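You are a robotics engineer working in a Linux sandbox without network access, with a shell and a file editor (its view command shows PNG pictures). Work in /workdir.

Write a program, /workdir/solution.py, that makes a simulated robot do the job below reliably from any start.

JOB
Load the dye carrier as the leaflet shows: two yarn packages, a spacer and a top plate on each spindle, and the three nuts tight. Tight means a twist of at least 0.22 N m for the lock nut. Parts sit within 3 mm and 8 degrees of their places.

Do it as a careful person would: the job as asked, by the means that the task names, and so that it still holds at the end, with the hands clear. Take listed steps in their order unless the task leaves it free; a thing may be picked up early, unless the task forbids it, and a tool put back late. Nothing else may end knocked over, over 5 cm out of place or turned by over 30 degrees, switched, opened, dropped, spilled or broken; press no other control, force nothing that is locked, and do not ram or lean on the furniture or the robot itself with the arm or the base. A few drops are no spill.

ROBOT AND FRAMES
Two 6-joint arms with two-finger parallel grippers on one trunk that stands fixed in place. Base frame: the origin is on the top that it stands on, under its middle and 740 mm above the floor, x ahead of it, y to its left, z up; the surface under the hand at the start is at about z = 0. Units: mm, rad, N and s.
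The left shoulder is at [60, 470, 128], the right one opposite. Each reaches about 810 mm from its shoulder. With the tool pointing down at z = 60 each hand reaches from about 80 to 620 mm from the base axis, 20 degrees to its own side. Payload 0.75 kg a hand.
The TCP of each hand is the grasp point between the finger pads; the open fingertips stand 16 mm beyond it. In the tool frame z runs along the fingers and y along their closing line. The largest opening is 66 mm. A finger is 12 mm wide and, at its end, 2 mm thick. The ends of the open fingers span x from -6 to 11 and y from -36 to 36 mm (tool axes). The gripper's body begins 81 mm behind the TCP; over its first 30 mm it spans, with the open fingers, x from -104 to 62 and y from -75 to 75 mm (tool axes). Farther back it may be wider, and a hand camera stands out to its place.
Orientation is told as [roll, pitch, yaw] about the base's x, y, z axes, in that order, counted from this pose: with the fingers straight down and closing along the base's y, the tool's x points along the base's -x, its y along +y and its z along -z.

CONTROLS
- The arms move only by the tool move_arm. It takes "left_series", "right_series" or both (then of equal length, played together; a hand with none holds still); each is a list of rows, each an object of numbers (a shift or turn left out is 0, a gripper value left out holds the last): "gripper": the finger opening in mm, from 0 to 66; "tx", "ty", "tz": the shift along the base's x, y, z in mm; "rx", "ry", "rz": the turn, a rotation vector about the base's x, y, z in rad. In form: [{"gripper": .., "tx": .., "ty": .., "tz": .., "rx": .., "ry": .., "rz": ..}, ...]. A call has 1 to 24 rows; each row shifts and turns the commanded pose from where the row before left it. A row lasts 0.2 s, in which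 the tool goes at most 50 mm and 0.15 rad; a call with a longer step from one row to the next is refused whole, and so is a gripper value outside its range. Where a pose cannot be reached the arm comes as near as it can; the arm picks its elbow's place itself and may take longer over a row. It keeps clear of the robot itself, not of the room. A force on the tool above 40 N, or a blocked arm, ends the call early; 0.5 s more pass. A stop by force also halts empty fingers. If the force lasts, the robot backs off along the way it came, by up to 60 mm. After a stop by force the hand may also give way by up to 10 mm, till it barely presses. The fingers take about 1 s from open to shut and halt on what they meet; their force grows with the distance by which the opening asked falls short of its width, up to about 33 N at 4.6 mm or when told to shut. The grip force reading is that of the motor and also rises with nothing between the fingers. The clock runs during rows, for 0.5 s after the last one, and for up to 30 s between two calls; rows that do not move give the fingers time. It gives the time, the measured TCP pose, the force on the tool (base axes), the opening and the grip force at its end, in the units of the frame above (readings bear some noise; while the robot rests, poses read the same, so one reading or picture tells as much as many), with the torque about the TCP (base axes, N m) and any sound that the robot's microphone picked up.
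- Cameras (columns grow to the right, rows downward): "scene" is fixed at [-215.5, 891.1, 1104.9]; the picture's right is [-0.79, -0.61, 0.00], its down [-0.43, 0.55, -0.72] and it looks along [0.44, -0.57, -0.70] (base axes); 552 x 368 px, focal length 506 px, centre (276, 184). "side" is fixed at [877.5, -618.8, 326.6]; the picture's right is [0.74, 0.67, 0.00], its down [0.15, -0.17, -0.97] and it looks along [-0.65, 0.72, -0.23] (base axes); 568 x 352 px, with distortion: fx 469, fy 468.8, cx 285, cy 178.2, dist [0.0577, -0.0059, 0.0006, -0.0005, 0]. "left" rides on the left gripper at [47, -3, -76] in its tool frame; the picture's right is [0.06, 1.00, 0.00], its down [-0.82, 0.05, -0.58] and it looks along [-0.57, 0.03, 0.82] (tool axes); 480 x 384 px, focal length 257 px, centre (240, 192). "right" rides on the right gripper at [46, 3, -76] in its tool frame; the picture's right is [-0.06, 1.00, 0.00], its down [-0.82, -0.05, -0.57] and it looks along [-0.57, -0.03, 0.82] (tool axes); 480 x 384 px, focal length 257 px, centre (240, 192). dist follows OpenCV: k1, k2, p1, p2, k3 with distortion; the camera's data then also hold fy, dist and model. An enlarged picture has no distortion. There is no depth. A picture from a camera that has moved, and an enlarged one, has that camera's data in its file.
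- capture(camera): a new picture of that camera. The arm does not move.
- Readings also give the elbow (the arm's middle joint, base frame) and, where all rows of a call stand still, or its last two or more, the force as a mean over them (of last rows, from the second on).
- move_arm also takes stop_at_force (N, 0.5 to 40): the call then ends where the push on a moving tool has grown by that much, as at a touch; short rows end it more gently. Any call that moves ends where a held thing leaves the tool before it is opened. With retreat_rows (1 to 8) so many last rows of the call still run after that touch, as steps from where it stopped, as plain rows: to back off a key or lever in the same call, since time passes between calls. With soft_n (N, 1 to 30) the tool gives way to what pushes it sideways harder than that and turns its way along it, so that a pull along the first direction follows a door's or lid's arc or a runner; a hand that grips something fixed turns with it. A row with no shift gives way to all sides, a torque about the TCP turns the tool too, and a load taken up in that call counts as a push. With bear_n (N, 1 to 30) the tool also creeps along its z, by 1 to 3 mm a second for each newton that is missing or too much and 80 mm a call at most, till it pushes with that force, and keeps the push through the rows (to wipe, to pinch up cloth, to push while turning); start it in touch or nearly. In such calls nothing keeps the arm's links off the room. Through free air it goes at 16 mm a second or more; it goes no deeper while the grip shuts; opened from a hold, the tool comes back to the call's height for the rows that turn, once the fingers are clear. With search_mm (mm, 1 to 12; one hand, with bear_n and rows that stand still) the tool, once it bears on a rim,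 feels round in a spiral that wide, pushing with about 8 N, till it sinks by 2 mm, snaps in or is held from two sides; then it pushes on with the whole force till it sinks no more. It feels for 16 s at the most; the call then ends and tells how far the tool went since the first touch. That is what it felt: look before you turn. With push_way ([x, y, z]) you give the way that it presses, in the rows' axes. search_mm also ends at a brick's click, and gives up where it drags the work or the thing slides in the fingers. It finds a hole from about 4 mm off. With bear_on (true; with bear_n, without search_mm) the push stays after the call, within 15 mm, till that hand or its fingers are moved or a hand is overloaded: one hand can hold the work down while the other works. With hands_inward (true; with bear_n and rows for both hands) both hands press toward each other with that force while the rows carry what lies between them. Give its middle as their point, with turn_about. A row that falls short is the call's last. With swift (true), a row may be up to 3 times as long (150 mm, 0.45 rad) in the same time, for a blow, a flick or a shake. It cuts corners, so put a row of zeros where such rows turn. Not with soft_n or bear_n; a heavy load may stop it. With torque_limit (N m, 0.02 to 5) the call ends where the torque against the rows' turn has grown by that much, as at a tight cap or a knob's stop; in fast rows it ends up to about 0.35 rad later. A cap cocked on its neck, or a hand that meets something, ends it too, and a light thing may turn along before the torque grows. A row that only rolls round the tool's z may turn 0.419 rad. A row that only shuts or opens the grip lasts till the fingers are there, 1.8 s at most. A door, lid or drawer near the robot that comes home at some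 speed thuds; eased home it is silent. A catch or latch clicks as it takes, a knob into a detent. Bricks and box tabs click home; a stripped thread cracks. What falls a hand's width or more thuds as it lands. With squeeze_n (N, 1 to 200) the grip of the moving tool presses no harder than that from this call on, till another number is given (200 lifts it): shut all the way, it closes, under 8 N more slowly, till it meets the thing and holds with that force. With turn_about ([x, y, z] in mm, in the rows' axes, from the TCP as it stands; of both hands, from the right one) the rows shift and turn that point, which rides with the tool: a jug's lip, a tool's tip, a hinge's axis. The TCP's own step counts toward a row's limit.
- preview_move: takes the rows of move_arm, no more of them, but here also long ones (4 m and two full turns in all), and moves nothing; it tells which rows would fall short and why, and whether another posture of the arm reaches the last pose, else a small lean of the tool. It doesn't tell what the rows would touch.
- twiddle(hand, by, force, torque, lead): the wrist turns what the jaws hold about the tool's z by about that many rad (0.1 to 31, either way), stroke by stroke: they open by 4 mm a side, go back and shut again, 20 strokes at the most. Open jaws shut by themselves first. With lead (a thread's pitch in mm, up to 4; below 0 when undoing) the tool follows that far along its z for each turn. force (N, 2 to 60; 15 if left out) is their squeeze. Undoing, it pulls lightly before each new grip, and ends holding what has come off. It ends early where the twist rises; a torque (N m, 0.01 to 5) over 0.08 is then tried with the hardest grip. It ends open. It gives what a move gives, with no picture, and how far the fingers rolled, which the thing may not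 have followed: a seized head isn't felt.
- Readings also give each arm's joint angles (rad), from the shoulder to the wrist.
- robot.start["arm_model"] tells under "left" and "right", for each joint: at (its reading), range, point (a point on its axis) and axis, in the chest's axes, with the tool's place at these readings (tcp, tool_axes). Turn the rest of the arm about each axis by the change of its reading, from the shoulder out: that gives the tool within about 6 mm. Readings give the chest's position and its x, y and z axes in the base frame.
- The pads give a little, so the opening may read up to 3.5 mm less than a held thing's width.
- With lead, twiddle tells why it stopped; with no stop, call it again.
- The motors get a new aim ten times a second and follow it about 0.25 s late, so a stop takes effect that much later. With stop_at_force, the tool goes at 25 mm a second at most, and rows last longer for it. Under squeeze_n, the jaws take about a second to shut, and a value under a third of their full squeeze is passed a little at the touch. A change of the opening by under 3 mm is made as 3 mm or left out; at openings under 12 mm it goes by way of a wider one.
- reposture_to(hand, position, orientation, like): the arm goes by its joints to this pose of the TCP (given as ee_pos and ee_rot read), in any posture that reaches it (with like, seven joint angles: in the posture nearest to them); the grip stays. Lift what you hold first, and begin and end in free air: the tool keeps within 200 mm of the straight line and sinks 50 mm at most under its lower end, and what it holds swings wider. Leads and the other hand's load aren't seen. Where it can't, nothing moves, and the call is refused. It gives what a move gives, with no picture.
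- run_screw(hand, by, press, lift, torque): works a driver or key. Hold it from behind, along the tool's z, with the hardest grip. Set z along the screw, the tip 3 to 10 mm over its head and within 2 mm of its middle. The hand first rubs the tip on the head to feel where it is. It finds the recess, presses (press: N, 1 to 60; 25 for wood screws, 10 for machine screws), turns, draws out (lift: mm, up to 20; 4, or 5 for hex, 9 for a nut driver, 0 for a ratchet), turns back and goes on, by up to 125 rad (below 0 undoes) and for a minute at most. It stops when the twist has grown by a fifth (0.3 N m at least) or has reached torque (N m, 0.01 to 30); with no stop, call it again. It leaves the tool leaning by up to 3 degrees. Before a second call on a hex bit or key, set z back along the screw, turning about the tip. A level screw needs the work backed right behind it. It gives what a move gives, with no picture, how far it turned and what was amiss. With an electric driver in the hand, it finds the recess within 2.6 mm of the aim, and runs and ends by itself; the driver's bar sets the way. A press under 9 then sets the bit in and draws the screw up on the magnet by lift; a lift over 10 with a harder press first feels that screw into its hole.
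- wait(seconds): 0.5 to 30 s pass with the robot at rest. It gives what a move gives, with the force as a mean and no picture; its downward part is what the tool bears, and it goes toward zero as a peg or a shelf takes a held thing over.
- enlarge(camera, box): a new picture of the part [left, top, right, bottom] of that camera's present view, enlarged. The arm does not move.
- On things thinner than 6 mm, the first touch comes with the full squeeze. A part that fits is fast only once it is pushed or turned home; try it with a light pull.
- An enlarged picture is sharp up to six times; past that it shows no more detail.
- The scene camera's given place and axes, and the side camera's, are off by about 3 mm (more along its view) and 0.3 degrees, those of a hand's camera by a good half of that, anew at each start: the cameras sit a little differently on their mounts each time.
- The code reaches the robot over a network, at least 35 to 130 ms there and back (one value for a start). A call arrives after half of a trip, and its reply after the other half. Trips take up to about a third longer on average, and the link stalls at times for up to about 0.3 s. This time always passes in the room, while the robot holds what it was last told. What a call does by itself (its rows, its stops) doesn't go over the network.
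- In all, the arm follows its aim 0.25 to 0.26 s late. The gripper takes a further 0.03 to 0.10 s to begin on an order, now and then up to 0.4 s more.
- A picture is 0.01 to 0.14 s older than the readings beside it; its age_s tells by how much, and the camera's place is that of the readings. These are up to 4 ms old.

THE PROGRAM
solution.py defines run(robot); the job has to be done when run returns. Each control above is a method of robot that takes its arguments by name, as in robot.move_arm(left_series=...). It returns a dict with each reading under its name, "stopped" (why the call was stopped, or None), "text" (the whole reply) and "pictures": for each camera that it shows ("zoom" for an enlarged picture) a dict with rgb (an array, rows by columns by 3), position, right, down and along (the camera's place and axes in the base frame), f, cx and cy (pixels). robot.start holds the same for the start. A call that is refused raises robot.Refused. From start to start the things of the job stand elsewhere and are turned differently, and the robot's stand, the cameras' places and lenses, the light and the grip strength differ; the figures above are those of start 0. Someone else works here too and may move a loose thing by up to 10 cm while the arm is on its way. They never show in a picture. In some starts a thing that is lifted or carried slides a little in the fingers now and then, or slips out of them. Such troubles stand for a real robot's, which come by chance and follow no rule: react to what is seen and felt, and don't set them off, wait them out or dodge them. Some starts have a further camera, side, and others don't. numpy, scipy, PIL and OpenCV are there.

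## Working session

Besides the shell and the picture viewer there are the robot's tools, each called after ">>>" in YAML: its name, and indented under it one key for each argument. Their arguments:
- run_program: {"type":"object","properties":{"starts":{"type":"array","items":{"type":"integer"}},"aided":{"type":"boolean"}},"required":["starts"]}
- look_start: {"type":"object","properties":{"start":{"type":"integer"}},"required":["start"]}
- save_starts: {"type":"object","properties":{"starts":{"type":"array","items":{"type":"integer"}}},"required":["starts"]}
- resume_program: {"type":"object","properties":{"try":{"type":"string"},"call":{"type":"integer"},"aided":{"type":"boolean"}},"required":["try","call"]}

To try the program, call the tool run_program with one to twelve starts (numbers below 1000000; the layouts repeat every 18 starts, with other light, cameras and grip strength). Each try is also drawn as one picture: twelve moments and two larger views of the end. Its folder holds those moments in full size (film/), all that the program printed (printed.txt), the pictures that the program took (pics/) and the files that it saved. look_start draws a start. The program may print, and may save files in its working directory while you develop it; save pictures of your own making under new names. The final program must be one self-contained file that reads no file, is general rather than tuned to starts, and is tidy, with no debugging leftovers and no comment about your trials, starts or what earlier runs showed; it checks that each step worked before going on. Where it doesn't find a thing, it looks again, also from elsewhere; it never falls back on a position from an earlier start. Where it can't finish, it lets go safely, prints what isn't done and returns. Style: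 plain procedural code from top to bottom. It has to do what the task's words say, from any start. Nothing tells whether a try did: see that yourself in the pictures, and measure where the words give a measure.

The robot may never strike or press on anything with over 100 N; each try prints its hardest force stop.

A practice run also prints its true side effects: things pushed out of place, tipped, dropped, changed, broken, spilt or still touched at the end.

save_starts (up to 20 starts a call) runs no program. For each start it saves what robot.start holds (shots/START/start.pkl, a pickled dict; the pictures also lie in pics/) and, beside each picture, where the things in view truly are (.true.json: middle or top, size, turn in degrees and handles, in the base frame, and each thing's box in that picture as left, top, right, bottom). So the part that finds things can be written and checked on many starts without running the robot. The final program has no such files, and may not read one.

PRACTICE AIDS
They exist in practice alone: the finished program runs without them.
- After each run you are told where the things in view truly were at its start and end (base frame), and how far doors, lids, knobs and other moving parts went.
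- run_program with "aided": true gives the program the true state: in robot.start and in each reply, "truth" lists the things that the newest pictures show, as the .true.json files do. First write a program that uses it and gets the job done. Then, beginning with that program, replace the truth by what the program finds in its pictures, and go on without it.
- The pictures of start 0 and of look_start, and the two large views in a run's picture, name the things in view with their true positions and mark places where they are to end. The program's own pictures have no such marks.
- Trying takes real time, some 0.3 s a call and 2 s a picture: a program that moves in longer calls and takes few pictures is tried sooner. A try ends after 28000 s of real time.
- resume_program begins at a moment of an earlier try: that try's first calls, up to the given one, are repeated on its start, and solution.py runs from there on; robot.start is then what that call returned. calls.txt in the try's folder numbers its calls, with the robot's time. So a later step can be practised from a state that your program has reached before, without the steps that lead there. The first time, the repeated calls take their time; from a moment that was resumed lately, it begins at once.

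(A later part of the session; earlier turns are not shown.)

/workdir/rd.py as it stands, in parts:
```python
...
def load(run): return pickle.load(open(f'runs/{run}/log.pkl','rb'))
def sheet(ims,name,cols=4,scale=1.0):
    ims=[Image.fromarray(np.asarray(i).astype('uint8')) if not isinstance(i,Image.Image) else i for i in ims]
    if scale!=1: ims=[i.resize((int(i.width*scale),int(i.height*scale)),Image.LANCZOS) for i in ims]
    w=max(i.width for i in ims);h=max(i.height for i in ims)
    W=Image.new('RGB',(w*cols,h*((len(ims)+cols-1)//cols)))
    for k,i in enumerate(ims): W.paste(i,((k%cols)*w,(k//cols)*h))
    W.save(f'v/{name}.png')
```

```bash
cd /workdir; ls; ls src runs; cat build.sh; cat src/p0_head.py src/p1_arm.py
```

```text
a1.py
a2.py
a3.py
a4.py
a5.py
a6.py
build.sh
d_survey.py
devlib.py
dump.py
geo.py
kin.py
m1.py
mot0.py
mot1.py
pics
rd.py
reach.py
runs
shots
solution.py
src
start0
t_plan.py
v
vis0.py
runs:
002_start6
003_start6
004_start6
005_start5
005_start6
006_start6
007_start6
008_start6
009_start6
010_start18
010_start19
010_start20
010_start21
010_start22
010_start23
010_start25
010_start26
010_start28
010_start30
010_start32
010_start33
011_start18

src:
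p0_head.py
p1_arm.py
p2_plan.py
x_aided.py
x_log.py
x_probe.py
x_survey.py
#!/bin/bash
# usage: build.sh files...   (dev builds add the logging wrapper)
cd /workdir/src; cat "$@" > ../solution.py
"""Load the dye carrier: cotton packages, spacers, polyester packages, top plates and lock nuts.

Lengths are in mm and angles in rad, in the base frame unless a name or comment says otherwise.
"""
import cv2
import numpy as np
from scipy.spatial.transform import Rotation

UP = np.array([0.0, 0.0, 1.0])
HANDS = ('left', 'right')

# The parts in the leaflet's order. A part's place is the middle of its top face.
ORDER = ('cotton', 'spacer', 'polyester', 'plate', 'nut')
HEIGHT = {'cotton': 60, 'spacer': 10, 'polyester': 44, 'plate': 14, 'nut': 15}
RADIUS = {'cotton': 27, 'spacer': 23, 'polyester': 27, 'plate': 25, 'nut': 15}
GRIP_WIDTH = {'cotton': 54, 'spacer': 46, 'polyester': 54, 'plate': 24, 'nut': 30}
OPENING = {'cotton': 66, 'spacer': 60, 'polyester': 66, 'plate': 40, 'nut': 44}
SEATED_TOP = {'washer': 31, 'cotton': 91, 'spacer': 101, 'polyester': 145, 'plate': 159, 'nut': 184}
TRAY_FLOOR = 5
SPINDLE_TIP = 180
SPINDLE_CIRCLE = 58
CARRIER_RADIUS = 94

ARM = {}
WORLD = {}


# ---------------------------------------------------------------- kinematics
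# Joint vectors hold waist, shoulder, elbow, forearm roll, wrist pitch and wrist roll, with signs
# chosen so that both arms share one model.

MOVING_JOINTS = [0, 1, 3, 4, 5, 6]
FINGERS_DOWN = np.diag([-1.0, 1.0, -1.0])
DEAD_BAND = np.array([3.0, 14.5, 9.0, 4.0, 4.0, 4.0]) * 1e-3


def norm(v):
    return float(np.linalg.norm(v))


def unit(v):
    return np.asarray(v, float) / norm(v)


def turn(vector):
    return cv2.Rodrigues(np.asarray(vector, float))[0]


def turn_vector(matrix):
    return Rotation.from_matrix(matrix).as_rotvec()


def turn_onto(a, b):
    """The smallest rotation that takes the unit vector a to the unit vector b."""
    cross = np.cross(a, b)
    if norm(cross) < 1e-9:
        return np.eye(3) if a @ b > 0 else np.diag([1.0, -1.0, -1.0])
    return turn(unit(cross) * np.arctan2(norm(cross), a @ b))


def about_y(a):
    c, s = np.cos(a), np.sin(a)
    return np.array([[c, 0, s], [0, 1, 0], [-s, 0, c]])


def about_z(a):
    c, s = np.cos(a), np.sin(a)
    return np.array([[c, -s, 0], [s, c, 0], [0, 0, 1]])


def wrapped(a):
    return (a + np.pi) % (2 * np.pi) - np.pi


def set_up_arm(start, hand):
    model = start['arm_model'][hand]
    points = np.array(model['point']) + start['chest position']
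    side = np.sign(model['axis'][0][2])
    signs = np.array([side, 1, 1, side, 1, side])
    upper = points[3] - points[1]
    ARM[hand] = arm = {
        'signs': signs,
        'limits': np.sort(np.array(model['range'])[MOVING_JOINTS] * signs[:, None], axis=1),
        'shoulder': points[1],
        'upper': norm(upper),
        'lean': np.arccos(unit(upper)[2]) - model['at'][1],
        'fore': norm(points[5] - points[3]),
        'hand': norm(np.array(model['tcp']) + start['chest position'] - points[5]),
        'offsets': np.zeros(6),
        'backlash': 0.0,
        'slack': 0.0,
        'side': np.zeros(6),
        'lag': np.c_[[0, 0.012, 0.003, 0, 0, 0], [0, 6e-5, 1e-5, 0, 0, 0], DEAD_BAND],
        'lag_doubt': np.array([np.diag([0.008, gain, 0.3 * band]) ** 2 for gain, band in
                               zip([0, 5e-5, 4e-5, 1e-4, 1e-4, 0], DEAD_BAND)]),
        'opening': start[hand + '_gripper_width'],
        'held': None,
    }
    arm['joints'] = np.array(start[hand + '_joint angles'])[MOVING_JOINTS] * signs
    arm['command'] = arm['joints'].copy()


def forward(hand, q):
    """TCP, tool axes, elbow and wrist for the joint vector q."""
    arm = ARM[hand]
    waist = about_z(q[0])
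    elbow = arm['shoulder'] + arm['upper'] * (waist @ about_y(q[1] + arm['lean']))[:, 2]
    fore = waist @ about_y(q[1] + q[2])
    wrist = elbow + arm['fore'] * fore[:, 2]
    axes = fore @ about_z(q[3]) @ about_y(q[4]) @ about_z(q[5])
    return wrist + arm['hand'] * axes[:, 2], axes, elbow, wrist


def inverse(hand, tcp, axes, near=None):
    """The elbow-up joint vector for a tool pose, or None where the arm is too short."""
    arm = ARM[hand]
    reach = tcp - arm['hand'] * axes[:, 2] - arm['shoulder']
    a, b, d = arm['upper'], arm['fore'], norm(reach)
    if not abs(a - b) + 1 < d < a + b:
        return None
    waist = np.arctan2(reach[1], reach[0])
    upper = np.arctan2(norm(reach[:2]), reach[2]) - np.arccos((a * a + d * d - b * b) / (2 * a * d))
    fore = upper + np.arccos((d * d - a * a - b * b) / (2 * a * b))
    m = (about_z(waist) @ about_y(fore)).T @ axes
    q = np.array([waist, upper - arm['lean'], fore - upper + arm['lean'], np.arctan2(m[1, 2], m[0, 2]),
                  np.arccos(np.clip(m[2, 2], -1, 1)), np.arctan2(m[2, 1], -m[2, 0])])
    return q if near is None else near + wrapped(q - near)


def correction(hand):
    """What has to be added to the joint readings to give the true joint angles."""
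    arm = ARM[hand]
    return arm['offsets'] - [arm['backlash'] * arm['slack'], 0, 0, 0, 0, 0]


def true_joints(hand):
    return ARM[hand]['joints'] + correction(hand)


def tool_pose(hand):
    return forward(hand, true_joints(hand))[:2]


def limit_margin(hand, q):
    """How far the true joint vector q stays from the joints' stops."""
    reading = q - ARM[hand]['offsets']
    limits = ARM[hand]['limits']
    return min((reading - limits[:, 0]).min(), (limits[:, 1] - reading).min())


def elbow_bend(hand, q):
    return q[2] - ARM[hand]['lean'] - max(ARM[hand]['offsets'][2], 0)


# ---------------------------------------------------------------- motion
# The soft joints rest off their command by a sag, which grows with the lever of the arm's weight,
# and by a friction band. Both are learned from every move and added to the next command.

def lag_terms(hand, q, side):
    tcp, axes, elbow, wrist = forward(hand, q)
    outward = about_z(q[0])[:, 0]
    weight = wrist + 80 * axes[:, 2]
    fall = np.cross(weight - wrist, -UP)
    pitch_axis = axes @ about_z(-q[5])[:, 1]
    levers = [0, ((weight + elbow) / 2 - ARM[hand]['shoulder']) @ outward * 1.4 - 300,
              (weight - elbow) @ outward - 280, fall @ unit(wrist - elbow), fall @ pitch_axis, 0]
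    return np.c_[np.ones(6), levers, -side]


def command_for(hand, q, side):
    arm = ARM[hand]
    aim = q - (lag_terms(hand, q, side) * arm['lag']).sum(axis=1)
    return np.clip(aim, arm['limits'][:, 0] + 0.004, arm['limits'][:, 1] - 0.004)


def learn_lag(hand, before, goal):
    arm = ARM[hand]
    terms = lag_terms(hand, arm['joints'], arm['side'])
    for j, travel in enumerate(goal - before):
        doubt = arm['lag_doubt'][j]
        doubt += np.diag([0.0007 + 0.004 * min(abs(travel), 1), 0, 0.0002]) ** 2
        if travel * arm['side'][j] > 0.002:
            gain = doubt @ terms[j] / (terms[j] @ doubt @ terms[j] + 0.002 ** 2)
            surprise = arm['joints'][j] - arm['command'][j] - terms[j] @ arm['lag'][j]
            arm['lag'][j] += gain * np.clip(surprise, -0.025, 0.025)
            doubt -= np.outer(gain, terms[j] @ doubt)


def take_readings(reply):
    for hand, arm in ARM.items():
        q = np.array(reply[hand + '_joint angles'])[MOVING_JOINTS] * arm['signs']
        arm['slack'] = np.clip(arm['slack'] + (q[0] - arm['joints'][0]) / max(arm['backlash'], 1e-3), -1, 1)
        arm['joints'] = q
        arm['opening'] = reply[hand + '_gripper_width']
        arm['torque'] = np.array(reply[hand + '_ft_torque'])
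        arm['force'] = np.array(reply[hand + '_ft_force'])
    return reply


def reading_for(hand, q):
    """The joint readings at which the arm will truly stand at q, coming from where it is."""
    arm = ARM[hand]
    travel = q[0] - true_joints(hand)[0]
    slack = np.sign(travel) if abs(travel) > 0.001 else arm['slack']
    return q - arm['offsets'] + [arm['backlash'] * slack, 0, 0, 0, 0, 0]


def swing(robot, hand, q):
    """Go by the joints to the true joint vector q. This also sets the commanded pose anew."""
    arm = ARM[hand]
    before, goal = arm['joints'], reading_for(hand, q)
    side = np.where(np.abs(goal - before) > 0.002, np.sign(goal - before), 0)
    command = command_for(hand, goal, side)
    tcp, axes = forward(hand, command)[:2]
    reply = take_readings(robot.reposture_to(
        hand=hand, position=tcp.tolist(),
        orientation=Rotation.from_matrix(axes @ FINGERS_DOWN).as_euler('xyz').tolist(),
        like=np.insert(command * arm['signs'], 2, 0).tolist()))
    finish_move(hand, reply, before, goal, command, side, True)
    return reply


def finish_move(hand, reply, before, goal, command, side, free):
    arm = ARM[hand]
    if reply['stopped'] or 'out of reach' in reply['text']:
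        arm['side'] = side * 0
        arm['command'] = command_for(hand, arm['joints'], arm['side'])
    else:
        arm['command'], arm['side'] = command, side
        if free:
            learn_lag(hand, before, goal)


def rows_between(a, b):
    shift, spin = b[0] - a[0], turn_vector(b[1] @ a[1].T)
    count = int(max(norm(shift) / 49, norm(spin) / 0.147)) + 1
    return [dict(zip(('tx', 'ty', 'tz', 'rx', 'ry', 'rz'), (np.r_[shift, spin] / count).tolist()))
            for _ in range(count)]


def glide(robot, hand, tcp, axes=None, step=30, free=True, **options):
    """Move the tool along a straight line, `step` mm a row. `free` says that it touches nothing."""
    arm = ARM[hand]
    origin, start_axes = tool_pose(hand)
    spin = np.zeros(3) if axes is None else turn_vector(axes @ start_axes.T)
    count = int(min(max(norm(tcp - origin) / step, norm(spin) / 0.11), 16)) + 1
    shares = np.arange(1, count + 1) / count
    if count > 1:
        shares = np.insert(shares, -1, 1 - 0.3 / count)
    before = goal = arm['joints']
    command, side, q, rows = arm['command'], arm['side'], true_joints(hand), []
    for share in shares:
        q = inverse(hand, origin + share * (tcp - origin), turn(share * spin) @ start_axes, q)
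        if q is None:
            break
        reading = reading_for(hand, q)
        side = np.where(np.abs(reading - goal) > 0.0015 / count, np.sign(reading - goal), side)
        aim = command_for(hand, reading, side)
        rows += rows_between(forward(hand, command), forward(hand, aim))
        goal, command = reading, aim
    reply = take_readings(robot.move_arm(**{hand + '_series': (rows + [{}])[:24]}, **options))
    finish_move(hand, reply, before, goal, command, side, free)
    return reply


def set_fingers(robot, hand, opening, **options):
    take_readings(robot.move_arm(**{hand + '_series': [{'gripper': opening}]}, **options))
    return ARM[hand]['opening']
```

```bash
cd /workdir; cat src/p2_plan.py src/x_log.py src/x_survey.py
```

```text
# ---------------------------------------------------------------- clearance and choice of poses

def box_points(x, y, z):
    """Points on the faces of a box, at most 12 mm apart."""
    grid = np.stack(np.meshgrid(*[np.linspace(a, b, int(abs(b - a) / 12) + 2) for a, b in (x, y, z)]), -1)
    inside = np.zeros(grid.shape[:3], bool)
    inside[1:-1, 1:-1, 1:-1] = True
    return grid[~inside]


HAND_BODY = np.vstack([
    box_points((-25, 25), (-76, 76), (-98, -72)),
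    box_points((-28, 28), (-32, 32), (-235, -98)),
    box_points((-105, -55), (-25, 25), (-145, -83)),
    box_points((-55, 62), (-22, 22), (-111, -81)),
    box_points((25, 62), (-18, 18), (-95, -62)),
])


def finger_points(opening):
    points = []
    for z in np.linspace(16, -62, 9):
        share = min((16 - z) / 61, 1)
        for x in np.linspace(-6 - 18 * share, 6 + 24 * share, 5):
            for y in opening / 2 + np.linspace(0, 2 + 30 * share, 3):
                points += [(x, y, z), (x, -y, z)]
    return np.array(points)


def obstacles(without=None):
    """Everything the hand has to keep off, as upright cylinders (x, y, radius, top)."""
    found = [(0, 0, 60, 900)] + [(*arm['shoulder'][:2], radius, top)
                                 for arm in ARM.values() for radius, top in ((105, 20), (70, 170))]
    for part in WORLD['loose']:
        if part is not without:
            half = HEIGHT[part['kind']] / 2
            middle, lean = part['top'] - half * part['axis'], norm(part['axis'][:2])
            radius = RADIUS[part['kind']]
            found.append((*middle[:2], radius + half * lean, middle[2] + half * abs(part['axis'][2]) + radius * lean))
    if WORLD['spindles'] is not None:
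        found.append((*WORLD['spindles'].mean(axis=0), CARRIER_RADIUS, SEATED_TOP['washer']))
        for place, stack in zip(WORLD['spindles'], WORLD['stacks']):
            found.append((*place, 7, SPINDLE_TIP))
            found += [(*place, RADIUS[kind], SEATED_TOP[kind]) for kind in stack[-3:]]
    return np.array(found, float)


def gap(points, cylinders):
    sideways = np.hypot(points[:, :1] - cylinders[:, 0], points[:, 1:2] - cylinders[:, 1]) - cylinders[:, 2]
    return np.maximum(sideways, points[:, 2:] - cylinders[:, 3]).min()


def clearance(hand, q, cylinders, fingers):
    """The least gap between the hand and its surroundings; a tray's rim counts as being everywhere."""
    tcp, axes, elbow, wrist = forward(hand, q)
    body, tips = HAND_BODY @ axes.T + tcp, fingers @ axes.T + tcp
    forearm = np.linspace(wrist, elbow, 12)
    return min(gap(body, cylinders), gap(tips, cylinders) + 2, gap(forearm, cylinders) - 35, body[:, 2].min() - 14)


def grip_axes(heading, tilt, axis=UP):
    """Tool axes leaning by `tilt` from a part's axis, with the camera on the upper side, over the bore."""
    return turn_onto(UP, axis) @ about_z(heading) @ about_y(np.pi - tilt) @ about_z(np.pi)


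def top_in_tool(kind, tilt):
    """Where the top of a part lies in the tool frame when it is gripped with this tilt."""
    if kind in ('cotton', 'polyester'):
        along, depth = max(47 / np.tan(tilt) - 76, -6), 12
    else:
        along, depth = 11, {'spacer': 0.5, 'plate': 0.5, 'nut': 3}[kind]
    return np.array([0, 0, along]) + depth * grip_axes(0, tilt).T @ UP


def posture_cost(hand, q):
    """Zero for an easy posture, rising near full stretch, a straight wrist or a joint's stop."""
    if q is None or limit_margin(hand, q) < 0.05 or elbow_bend(hand, q) < 0.25 or q[4] < 0.2 or abs(q[3]) > 2:
        return np.inf
    return (40 * max(0.65 - elbow_bend(hand, q), 0) + 25 * max(0.6 - q[4], 0)
            + 60 * max(0.15 - limit_margin(hand, q), 0))


def joints_holding(hand, top, axes, top_tool):
    return inverse(hand, top - axes @ top_tool, axes)


def plan_release(hand, kind, index, tilt, top_tool):
    """The best heading to bring a part down on a spindle: (cost, heading, height of its top at release)."""
    place = WORLD['spindles'][index]
    outward = np.arctan2(*(place - ARM[hand]['shoulder'][:2])[::-1])
    cylinders, fingers = obstacles(), finger_points(OPENING[kind])
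    own = np.hypot(*(cylinders[:, :2] - place).T) < 1
    cylinders = cylinders[~own | (cylinders[:, 2] < 10)]
    hover = SPINDLE_TIP + 14 + HEIGHT[kind]
    best = (np.inf, None, None)
    for swerve in np.radians([10, 14, 20, 28, 36, 44, 52, 60]):
        for heading in (outward + swerve, outward - swerve):
            axes = grip_axes(heading, tilt)
            cost = posture_cost(hand, joints_holding(hand, np.r_[place, hover], axes, top_tool)) + 4 * swerve
            for height in np.arange(SEATED_TOP[kind], hover - 22, 5):
                if cost + 0.25 * (height - SEATED_TOP[kind]) >= best[0]:
                    break
                q = joints_holding(hand, np.r_[place, height], axes, top_tool)
                if posture_cost(hand, q) < np.inf and clearance(hand, q, cylinders, fingers) > 7:
                    best = (cost + 0.25 * (height - SEATED_TOP[kind]), heading, height)
    return best


def plan_grasp(hand, part, tilt, wrist_roll, shun=()):
    """The best heading to grip a part from: (cost, heading)."""
    kind = part['kind']
    cylinders, fingers, top_tool = obstacles(part), finger_points(OPENING[kind]), top_in_tool(kind, tilt)
    best = (np.inf, None)
    for heading in np.radians(np.arange(0, 360, 7.5)):
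        axes = grip_axes(heading, tilt, part['axis'])
        q = joints_holding(hand, part['top'], axes, top_tool)
        above = joints_holding(hand, part['top'] + 70 * UP, axes, top_tool)
        cost = max(posture_cost(hand, q), posture_cost(hand, above))
        if cost == np.inf or abs(q[5] - above[5]) > 1:
            continue
        cost += 1.2 * abs(q[5] - wrist_roll) + 2 * abs(q[3])
        cost += 0.3 * max(forward(hand, q)[3][0] - max(part['top'][0], 380), 0)
        cost += sum(25 * np.cos(heading - other) ** 8 for other in shun)
        if cost < best[0]:
            room = clearance(hand, q, cylinders, fingers)
            cost += 2 * max(12 - room, 0) if room > 3 else np.inf
            best = min(best, (cost, heading), key=lambda choice: choice[0])
    return best


def plan_transfer(part, index, shun=()):
    """The cheapest way to take a part to a spindle: (cost, hand, tilt, heading of the grip)."""
    kind, best = part['kind'], (np.inf, None, None, None)
    for hand in HANDS:
        for tilt in np.radians([30, 33, 36, 39, 42]):
            top_tool = top_in_tool(kind, tilt)
            cost, heading, height = plan_release(hand, kind, index, tilt, top_tool)
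            cost += 0.5 * (np.degrees(tilt) - 30)
            if cost < best[0]:
                q = joints_holding(hand, np.r_[WORLD['spindles'][index], height], grip_axes(heading, tilt), top_tool)
                extra, grasp = plan_grasp(hand, part, tilt, q[5], shun)
                if cost + extra < best[0]:
                    best = (cost + extra, hand, tilt, grasp)
    return best


def path_clearance(hand, a, b):
    """The least gap on the joints' straight way from a to b, the two ends left out."""
    arm = ARM[hand]
    cylinders, points = obstacles(), finger_points(arm['opening'])
    if arm['held']:
        kind, top, axis = (arm['held'][key] for key in ('kind', 'top', 'axis'))
        rim = np.vstack([circle(top - depth * axis, axis, share * RADIUS[kind], 16)
                         for depth in (0, HEIGHT[kind] / 2, HEIGHT[kind]) for share in (0.3, 0.65, 1)])
        points = np.vstack([points, rim])
    count = int(np.abs(b - a).max() / 0.06) + 3
    return min(clearance(hand, q, cylinders, points) for q in np.linspace(a, b, count)[1:-1])


def circle(centre, axis, radius, count):
    angles = np.arange(count) * 2 * np.pi / count
    return centre + radius * np.c_[np.cos(angles), np.sin(angles), 0 * angles] @ turn_onto(UP, axis).T


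def raised(hand, q, height):
    """The pose q with its TCP at least that high, drawn toward the shoulder if the arm is too short."""
    tcp, axes = forward(hand, q)[:2]
    inward = unit(np.r_[ARM[hand]['shoulder'][:2] - tcp[:2], 0])
    for back in range(0, 200, 10):
        high = inverse(hand, np.r_[tcp[:2], max(tcp[2], height)] + back * inward, axes, q)
        if high is not None and elbow_bend(hand, high) > 0.3:
            limits = ARM[hand]['limits'] + ARM[hand]['offsets'][:, None]
            return np.clip(high, limits[:, 0] + 0.04, limits[:, 1] - 0.04)
    return q


def travel(robot, hand, goal):
    """Go to the true joint vector `goal`, over raised way points where the direct way is not clear."""
    start = true_joints(hand)
    routes = [[goal]]
    for height in (150, 230, 270, 310):
        first, last = raised(hand, start, height), raised(hand, goal, height)
        routes += [[first, goal], [last, goal], [first, last, goal]]
    routes.sort(key=len)
    best = (-np.inf, None)
    for route in routes:
        room = min(path_clearance(hand, a, b) for a, b in zip([start] + route, route))
        if room > best[0]:
            best = (room, route)
        if room > 12:
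            break
    for q in best[1]:
        reply = swing(robot, hand, q)
        if reply['stopped']:
            return False
    return True


import numpy as np, time, pickle
class Log:
    def __init__(s,robot):
        s.r=robot; s.log=[('start',{},robot.start)]; s.start=robot.start; s.Refused=robot.Refused
    def __getattr__(s,n):
        def f(**k):
            r=getattr(s.r,n)(**k); s.log.append((n,k,r)); return r
        return f
    def save(s):
        pickle.dump(s.log,open('log.pkl','wb'))
SURVEY = [(170, 210, 320, -15, 15), (290, 270, 290, -60, -35), (360, 390, 290, -60, -35),
          (310, 90, 320, -75, -25), (160, 150, 320, -90, -35), (310, 290, 260, -135, -35)]
def survey_joints(hand,x,y,z,heading,tilt):
    side=np.sign(ARM[hand]['shoulder'][1])
    return inverse(hand,np.array([x,side*y,z],float),about_z(-side*np.radians(heading))@about_y(np.pi-np.radians(tilt)))
def run(robot):
    robot=Log(robot)
    try:
        for h in HANDS: set_up_arm(robot.start,h)
        for h,poses in (('left',SURVEY[:1]),('right',SURVEY),('left',SURVEY[1:])):
            for p in poses:
                q=survey_joints(h,*p);r=swing(robot,h,q);robot.capture(camera=h);print(h,r['t'],r['stopped'],(ARM[h]['joints']-q)*1000)
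    finally: robot.save()
```

```bash
cd /workdir; cat src/x_aided.py; cat vis0.py geo.py rd.py reach.py
```

```text
np.set_printoptions(suppress=True,linewidth=200,precision=1)
CAL6={'left':[0.91,-1.8,2.15,1.42,-4.28,-1.91],'right':[0.62,-0.13,0.43,-0.96,-0.87,1.69]}
NAMES={'cotton':'cotton','spacer':'spacer','polyester':'polyester','plate':'top plate','nut':'nut'}
def truths(robot,name): return [t for t in robot.log[-1][2]['truth'] if name in t['name']]
def near(robot,name,p): return min(truths(robot,name),key=lambda t:norm(np.array(t['centre'])-p))
def carrier(robot):
    c=truths(robot,'carrier')[0]
    WORLD['spindles']=np.array([c['centre'][:2]+58*about_z(np.radians(a+c['yaw']))[:2,0] for a in (90,210,330)]);return c['centre'],c['yaw'],c['tilt']
def err(hand,tcp): return tool_pose(hand)[0]-tcp
def transfer(robot,kind,index,off=(0,0),zoom=True):
    parts=[p for p in WORLD['loose'] if p['kind']==kind]
    t0=time.process_time()
    plans=[plan_transfer(p,index) for p in parts];i=int(np.argmin([p[0] for p in plans]));part=parts[i];cost,hand,tilt,heading=plans[i]
    print(kind,index,'plan',cost,hand,np.degrees([tilt,heading]),part['top'],'cpu %.1f'%(time.process_time()-t0))
    axes=grip_axes(heading,tilt);tt=top_in_tool(kind,tilt);tcp=part['top']-axes@tt
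    if abs(ARM[hand]['opening']-OPENING[kind])>3: set_fingers(robot,hand,OPENING[kind])
    travel(robot,hand,inverse(hand,tcp+70*UP,axes));print(' above',err(hand,tcp+70*UP));robot.capture(camera=hand)
    glide(robot,hand,tcp+28*UP,axes);print(' pre',err(hand,tcp+28*UP));robot.capture(camera=hand)
    glide(robot,hand,tcp,axes,step=10);print(' at',err(hand,tcp))
    if norm(err(hand,tcp))>1.5: glide(robot,hand,tcp,axes);print(' at',err(hand,tcp))
    w=set_fingers(robot,hand,0);WORLD['loose'].remove(part) if 0 else WORLD['loose'].pop([id(p) for p in WORLD['loose']].index(id(part)))
    ARM[hand]['held']=dict(kind=kind,top=tt,axis=axes.T@UP)
    r=glide(robot,hand,tcp+70*UP,axes);print(' width',w,ARM[hand]['opening'],err(hand,tcp+70*UP),r['stopped']);robot.capture(camera=hand)
    cost,heading,low=plan_release(hand,kind,index,tilt,tt);axes=grip_axes(heading,tilt)
    goal=np.r_[WORLD['spindles'][index]+off,SPINDLE_TIP+14+HEIGHT[kind]]
    q=joints_holding(hand,goal,axes,tt);print(' release plan',cost,np.degrees(heading),low,q)
    travel(robot,hand,q);print(' hover',err(hand,goal-axes@tt))
    goal[2]-=6
    for it in range(4):
        robot.capture(camera=hand)
        t=near(robot,NAMES[kind],goal);e=np.array(t['centre'])+[0,0,HEIGHT[kind]/2]-goal;print('  e',e,t['tilt'])
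        if norm(e[:2])<1.1 and abs(e[2])<3 and it: break
        glide(robot,hand,tool_pose(hand)[0]-e,axes)
    if zoom: robot.enlarge(camera=hand,box=[180,115,300,211])
    p=tool_pose(hand)[0];z=goal[2]+e[2]
    for dz in sorted({min(22,z-low),z-low}):
        r=glide(robot,hand,p-dz*UP,axes,step=6 if dz<23 else 12,free=False);t=near(robot,NAMES[kind],goal-dz*UP)
        print(' down',dz,err(hand,p-dz*UP),t['centre'],t['tilt'],ARM[hand]['force'],r['stopped'],carrier(robot))
    robot.capture(camera=hand)
    set_fingers(robot,hand,OPENING[kind]);print(' open',[l for l in robot.log[-1][2]['text'].split('\n') if not l.startswith(('left_','right_','chest','t:'))])
    ARM[hand]['held']=None;WORLD['stacks'][index].append(kind)
    glide(robot,hand,np.r_[p[:2],max(212,tool_pose(hand)[0][2]+15)],axes);robot.capture(camera=hand)
    t=near(robot,NAMES[kind],np.r_[goal[:2],SEATED_TOP[kind]-HEIGHT[kind]/2]);print(' END',t['centre'],t['tilt'],carrier(robot),robot.log[-2][2]['t'])
    print(' lag',(ARM[hand]['lag']*[1e3,1e5,1e3]).T.round(1).tolist())
    return hand
def park(robot,hand):
    s=ARM[hand]['shoulder'];travel(robot,hand,inverse(hand,np.array([290,s[1]*.7,250]),grip_axes(-np.sign(s[1])*1.0,.5)))
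def run(robot):
    robot=Log(robot)
    try:
        for h in HANDS: set_up_arm(robot.start,h);ARM[h]['offsets']=np.radians(CAL6[h])*ARM[h]['signs']
        WORLD['loose']=[dict(kind=k,top=np.array(t['centre'])+[0,0,HEIGHT[k]/2],axis=UP) for k in ORDER for t in truths(robot,NAMES[k])]
        WORLD['stacks']=[[],[],[]];carrier(robot)
        park(robot,'right')
        for kind in ORDER:
            for i in range(3): h=transfer(robot,kind,i,off=[(0,0),(2,0),(0,3)][i])
            park(robot,h)
    finally: robot.save()
import numpy as np, cv2
from scipy.spatial.transform import Rotation as Rot
from scipy.optimize import least_squares
from geo import *
def feats(rgb):
    f=rgb.astype(np.float32); r,g,b=f[...,0],f[...,1],f[...,2]
    s=f.max(-1)+20
    return dict(red=(r-np.maximum(g,b))/s, blue=(b-np.maximum(r,g))/s, gold=(np.minimum(r,g*1.25)-b)/s, r=r/255,g=g/255,b=b/255, v=f.max(-1)/255)
def fingermask(shape):
    m=np.ones(shape[:2],np.uint8)
    cv2.fillPoly(m,[np.array([(0,155),(162,118),(166,160),(85,384),(0,384)]),np.array([(480,155),(314,118),(310,160),(395,384),(480,384)])],0)
    return m
def ortho(p,img,z,R,t,step=1.5,box=(30,560,-520,520)):
    xs=np.arange(box[0],box[1],step);ys=np.arange(box[2],box[3],step)
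    X=np.stack(np.broadcast_arrays(xs[:,None],ys[None],z),-1)
    uv=proj(p,X,R,t)-0.5
    uv[((X-t)@R)[...,2]<20]=-10
    return [cv2.remap(i.astype(np.float32),uv.astype(np.float32),None,cv2.INTER_LINEAR) for i in img],X
def ringmean(a,m,r0,r1,step=1.5):
    n=int(r1/step)+1;g=np.hypot(*np.mgrid[-n:n+1,-n:n+1])*step
    k=((g>=r0)&(g<=r1)).astype(np.float32);k/=k.sum()
    c=cv2.filter2D(m,-1,k,borderType=0)
    return cv2.filter2D(a*m,-1,k,borderType=0)/np.maximum(c,0.7)
st=lambda x,a,b:np.clip((x-a)/(b-a),0,1)
def detect(p,kind,R,t):
    F=feats(p['rgb']);m=fingermask(p['rgb'].shape)
    blue=st(F['blue'],.15,.3)
    if kind=='cotton': z=65;T=[(st(F['red'],.2,.35),7,12),(st(F['r'],.3,.45)*(1-st(F['red'],.2,.35))*(1-blue),15,23)]
    if kind=='polyester': z=49;T=[(blue,7,12),(st(F['r'],.3,.45)*(1-blue),15,23)]
    if kind=='spacer': z=14;T=[((1-st(F['v'],.42,.55))*(1-blue)*(1-st(F['g']-F['r'],.05,.1)),9,21),(np.maximum(blue,st(F['v'],.35,.5)),26,31)]
    if kind=='top': z=9;T=[(st(F['r'],.35,.45)*(1-blue),13,23),(blue,27,31)]
    if kind=='lock': z=18;g=np.maximum(st(F['gold'],.3,.45)*(1-st(F['red'],.3,.4)),st(F['g'],.95,.99));T=[(g,7,13),(1-g,18,22),(1-st(F['g'],.4,.6),0,3)]
    if kind=='washer': z=31;d=(1-st(F['v'],.28,.4));T=[(d*1.3,7,13),((1-d)*(1-blue),17,25)]
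    O,X=ortho(p,[m]+[a for a,_,_ in T],z,R,t)
    S=np.prod([np.minimum(ringmean(o,O[0],a,b),1) for o,(_,a,b) in zip(O[1:],T)],0)
    S=cv2.GaussianBlur(S,(0,0),1)
    pk=(S==cv2.dilate(S,np.ones((15,15))))&(S>.5)
    return [(X[i,j],S[i,j]) for i,j in zip(*np.nonzero(pk))]
MODEL={'cotton':[('red',1,12.5,0,-4)],'polyester':[('blue',1,12.5,0,-4)],'spacer':[('b',-1,23,-.5,-10)],'top':[('r',1,25,-11,-12.5)],'lock':[('r',1,14.6,-.5,-10)],'washer':[('v',-1,14,0,-3)]}
def outline(c,ax,r,h0,h1,t,n=48):
    u=np.cross(ax,[0,1,0]);u/=np.linalg.norm(u);v=np.cross(ax,u)
    a=np.arange(n)*2*np.pi/n;N=np.cos(a)[:,None]*u+np.sin(a)[:,None]*v
    h=np.where(((t-c)@N.T)>r,h1,h0)
    return c+r*N+h[:,None]*ax,np.cross(ax,N),N
def edge(p,img,mask,X,T,N,R,t,reach):
    uv=proj(p,X,R,t);tg=proj(p,X+.1*T,R,t)-uv;n=np.stack([tg[:,1],-tg[:,0]],1);n/=np.linalg.norm(n,axis=1)[:,None]
    n*=np.sign(((proj(p,X+.1*N,R,t)-uv)*n).sum(1))[:,None]
    s=np.arange(-reach-1,reach+1.01,.25)
    P=(uv[:,None]+s[None,:,None]*n[:,None]-.5).astype(np.float32)
    pr=cv2.remap(img,P,None,cv2.INTER_CUBIC);ok=cv2.remap(mask,P,None,cv2.INTER_NEAREST).min(1)>0
    g=cv2.GaussianBlur(pr[:,:-2]-pr[:,2:],(0,1),2.5)
    g[:,:3]=g[:,-3:]=-9
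    k=g.argmax(1);i=np.arange(len(k));a,b,c=g[i,k-1],g[i,k],g[i,k+1]
    ok&=(a>-9)&(c>-9)&(b>0.01)
    d=s[1:-1][k]+.25*.5*(a-c)/np.minimum(a-2*b+c,-1e-6)
    return uv+d[:,None]*n,n,ok,b
def fit(p,kind,c,R,t,ax=np.array([0,0,1.])):
    F=feats(p['rgb']);m=fingermask(p['rgb'].shape);c=np.array(c,float)
    for reach in (5,3,2):
        ch,sg,r,h0,h1=MODEL[kind][0]
        X,T,N=outline(c,ax,r,h0,h1,t)
        q,n,ok,w=edge(p,F[ch]*sg,m,X,T,N,R,t,reach)
        if ok.sum()<20: return None
        f=lambda d:((proj(p,X+d,R,t)-q)*n).sum(1)[ok]
        s=least_squares(f,np.zeros(3),loss='cauchy',f_scale=.4);c=c+s.x
    return c,(np.abs(s.fun)<.7).sum()/48,np.median(np.abs(s.fun))
import numpy as np, cv2
from scipy.spatial.transform import Rotation as Rot
def camR(p): 
    R=np.array([p['right'],p['down'],p['along']],float).T
    u,s,v=np.linalg.svd(R); return u@v
def proj(p,X,R=None,t=None):
    R=camR(p) if R is None else R; t=np.array(p['position'],float) if t is None else t
    Y=(np.asarray(X,float)-t)@R
    return np.stack([p['cx']+p['f']*Y[...,0]/Y[...,2],p['cy']+p.get('fy',p['f'])*Y[...,1]/Y[...,2]],-1)
def ray(p,uv,R=None):
    R=camR(p) if R is None else R
    uv=np.asarray(uv,float)
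    d=np.stack([(uv[...,0]-p['cx'])/p['f'],(uv[...,1]-p['cy'])/p.get('fy',p['f']),np.ones(uv.shape[:-1])],-1)
    return d@R.T
def onz(p,uv,z,R=None,t=None):
    t=np.array(p['position'],float) if t is None else t
    d=ray(p,uv,R); return t+d*((z-t[2])/d[...,2])[...,None]
def circ(c,r,n=90):
    a=np.linspace(0,2*np.pi,n); return np.asarray(c,float)+r*np.stack([np.cos(a),np.sin(a),0*a],-1)
def draw(im,uv,col,s=1):
    cv2.polylines(im,[np.round((uv*s-0.5)*16).astype(np.int32)],False,col,1,cv2.LINE_AA,4)
import pickle,sys
import numpy as np
from PIL import Image
def load(run): return pickle.load(open(f'runs/{run}/log.pkl','rb'))
def sheet(ims,name,cols=4,scale=1.0):
    ims=[Image.fromarray(np.asarray(i).astype('uint8')) if not isinstance(i,Image.Image) else i for i in ims]
    if scale!=1: ims=[i.resize((int(i.width*scale),int(i.height*scale)),Image.LANCZOS) for i in ims]
    w=max(i.width for i in ims);h=max(i.height for i in ims)
    W=Image.new('RGB',(w*cols,h*((len(ims)+cols-1)//cols)))
    for k,i in enumerate(ims): W.paste(i,((k%cols)*w,(k//cols)*h))
    W.save(f'v/{name}.png')
import json,glob,numpy as np
def things(s):
    seen={}
    for f in glob.glob(f'shots/{s}/pics/*.true.json'):
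        for t in json.load(open(f))['things']: seen[(t['name'],tuple(t['centre']))]=t
    return list(seen.values())
def tilt(d,z,L=600):
    for t in range(0,90):
        a=np.radians(t)
        if np.hypot(d-200*np.sin(a),z+200*np.cos(a)-128)<=L: return t
    return 99
if __name__=='__main__':
  for s in range(18):
    c=[t for t in things(s) if 'carrier' in t['name']][0]
    o=''
    for a in (90,210,330):
        p=np.array(c['centre'][:2])+58*np.array([np.cos(np.radians(a+c['yaw'])),np.sin(np.radians(a+c['yaw']))])
        dl,dr=np.hypot(*(p-(60,470))),np.hypot(*(p-(60,-470)))
        o+=' | (%3d,%4d) L%3d %2d/%2d R%3d %2d/%2d'%(*p,dl,tilt(dl,198),tilt(dl,235),dr,tilt(dr,198),tilt(dr,205))
    print('%2d'%s,o)
```

```bash
cd /workdir; cat > /tmp/s.py <<'E'
from rd import *
L=load('011_start18')
ims=[]
for n,k,r in L:
    print(n,{a:b for a,b in k.items() if a in('hand','camera')},list(r.get('pictures',{}).keys()), r.get('t'))
    for c,p in r.get('pictures',{}).items():
        if n in('capture','start'): ims.append(p['rgb'])
sheet(ims,'s18',4,0.8)
E
python3 /tmp/s.py 2>&1 || PYTHONPATH=/workdir python3 /tmp/s.py
```

```text
start {} ['scene', 'right', 'left', 'side'] 0.0
preview_move {} [] None
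reposture_to {'hand': 'left'} [] 1.7
capture {'camera': 'left'} ['left'] None
preview_move {} [] None
reposture_to {'hand': 'right'} [] 3.2
capture {'camera': 'right'} ['right'] None
reposture_to {'hand': 'right'} [] 4.5
capture {'camera': 'right'} ['right'] None
reposture_to {'hand': 'right'} [] 6.3
capture {'camera': 'right'} ['right'] None
reposture_to {'hand': 'right'} [] 8.0
capture {'camera': 'right'} ['right'] None
reposture_to {'hand': 'right'} [] 9.5
capture {'camera': 'right'} ['right'] None
reposture_to {'hand': 'left'} [] 10.7
capture {'camera': 'left'} ['left'] None
reposture_to {'hand': 'left'} [] 12.5
capture {'camera': 'left'} ['left'] None
reposture_to {'hand': 'left'} [] 14.2
capture {'camera': 'left'} ['left'] None
reposture_to {'hand': 'left'} [] 15.7
capture {'camera': 'left'} ['left'] None
capture {'camera': 'side'} ['side'] None
capture {'camera': 'scene'} ['scene'] None
```

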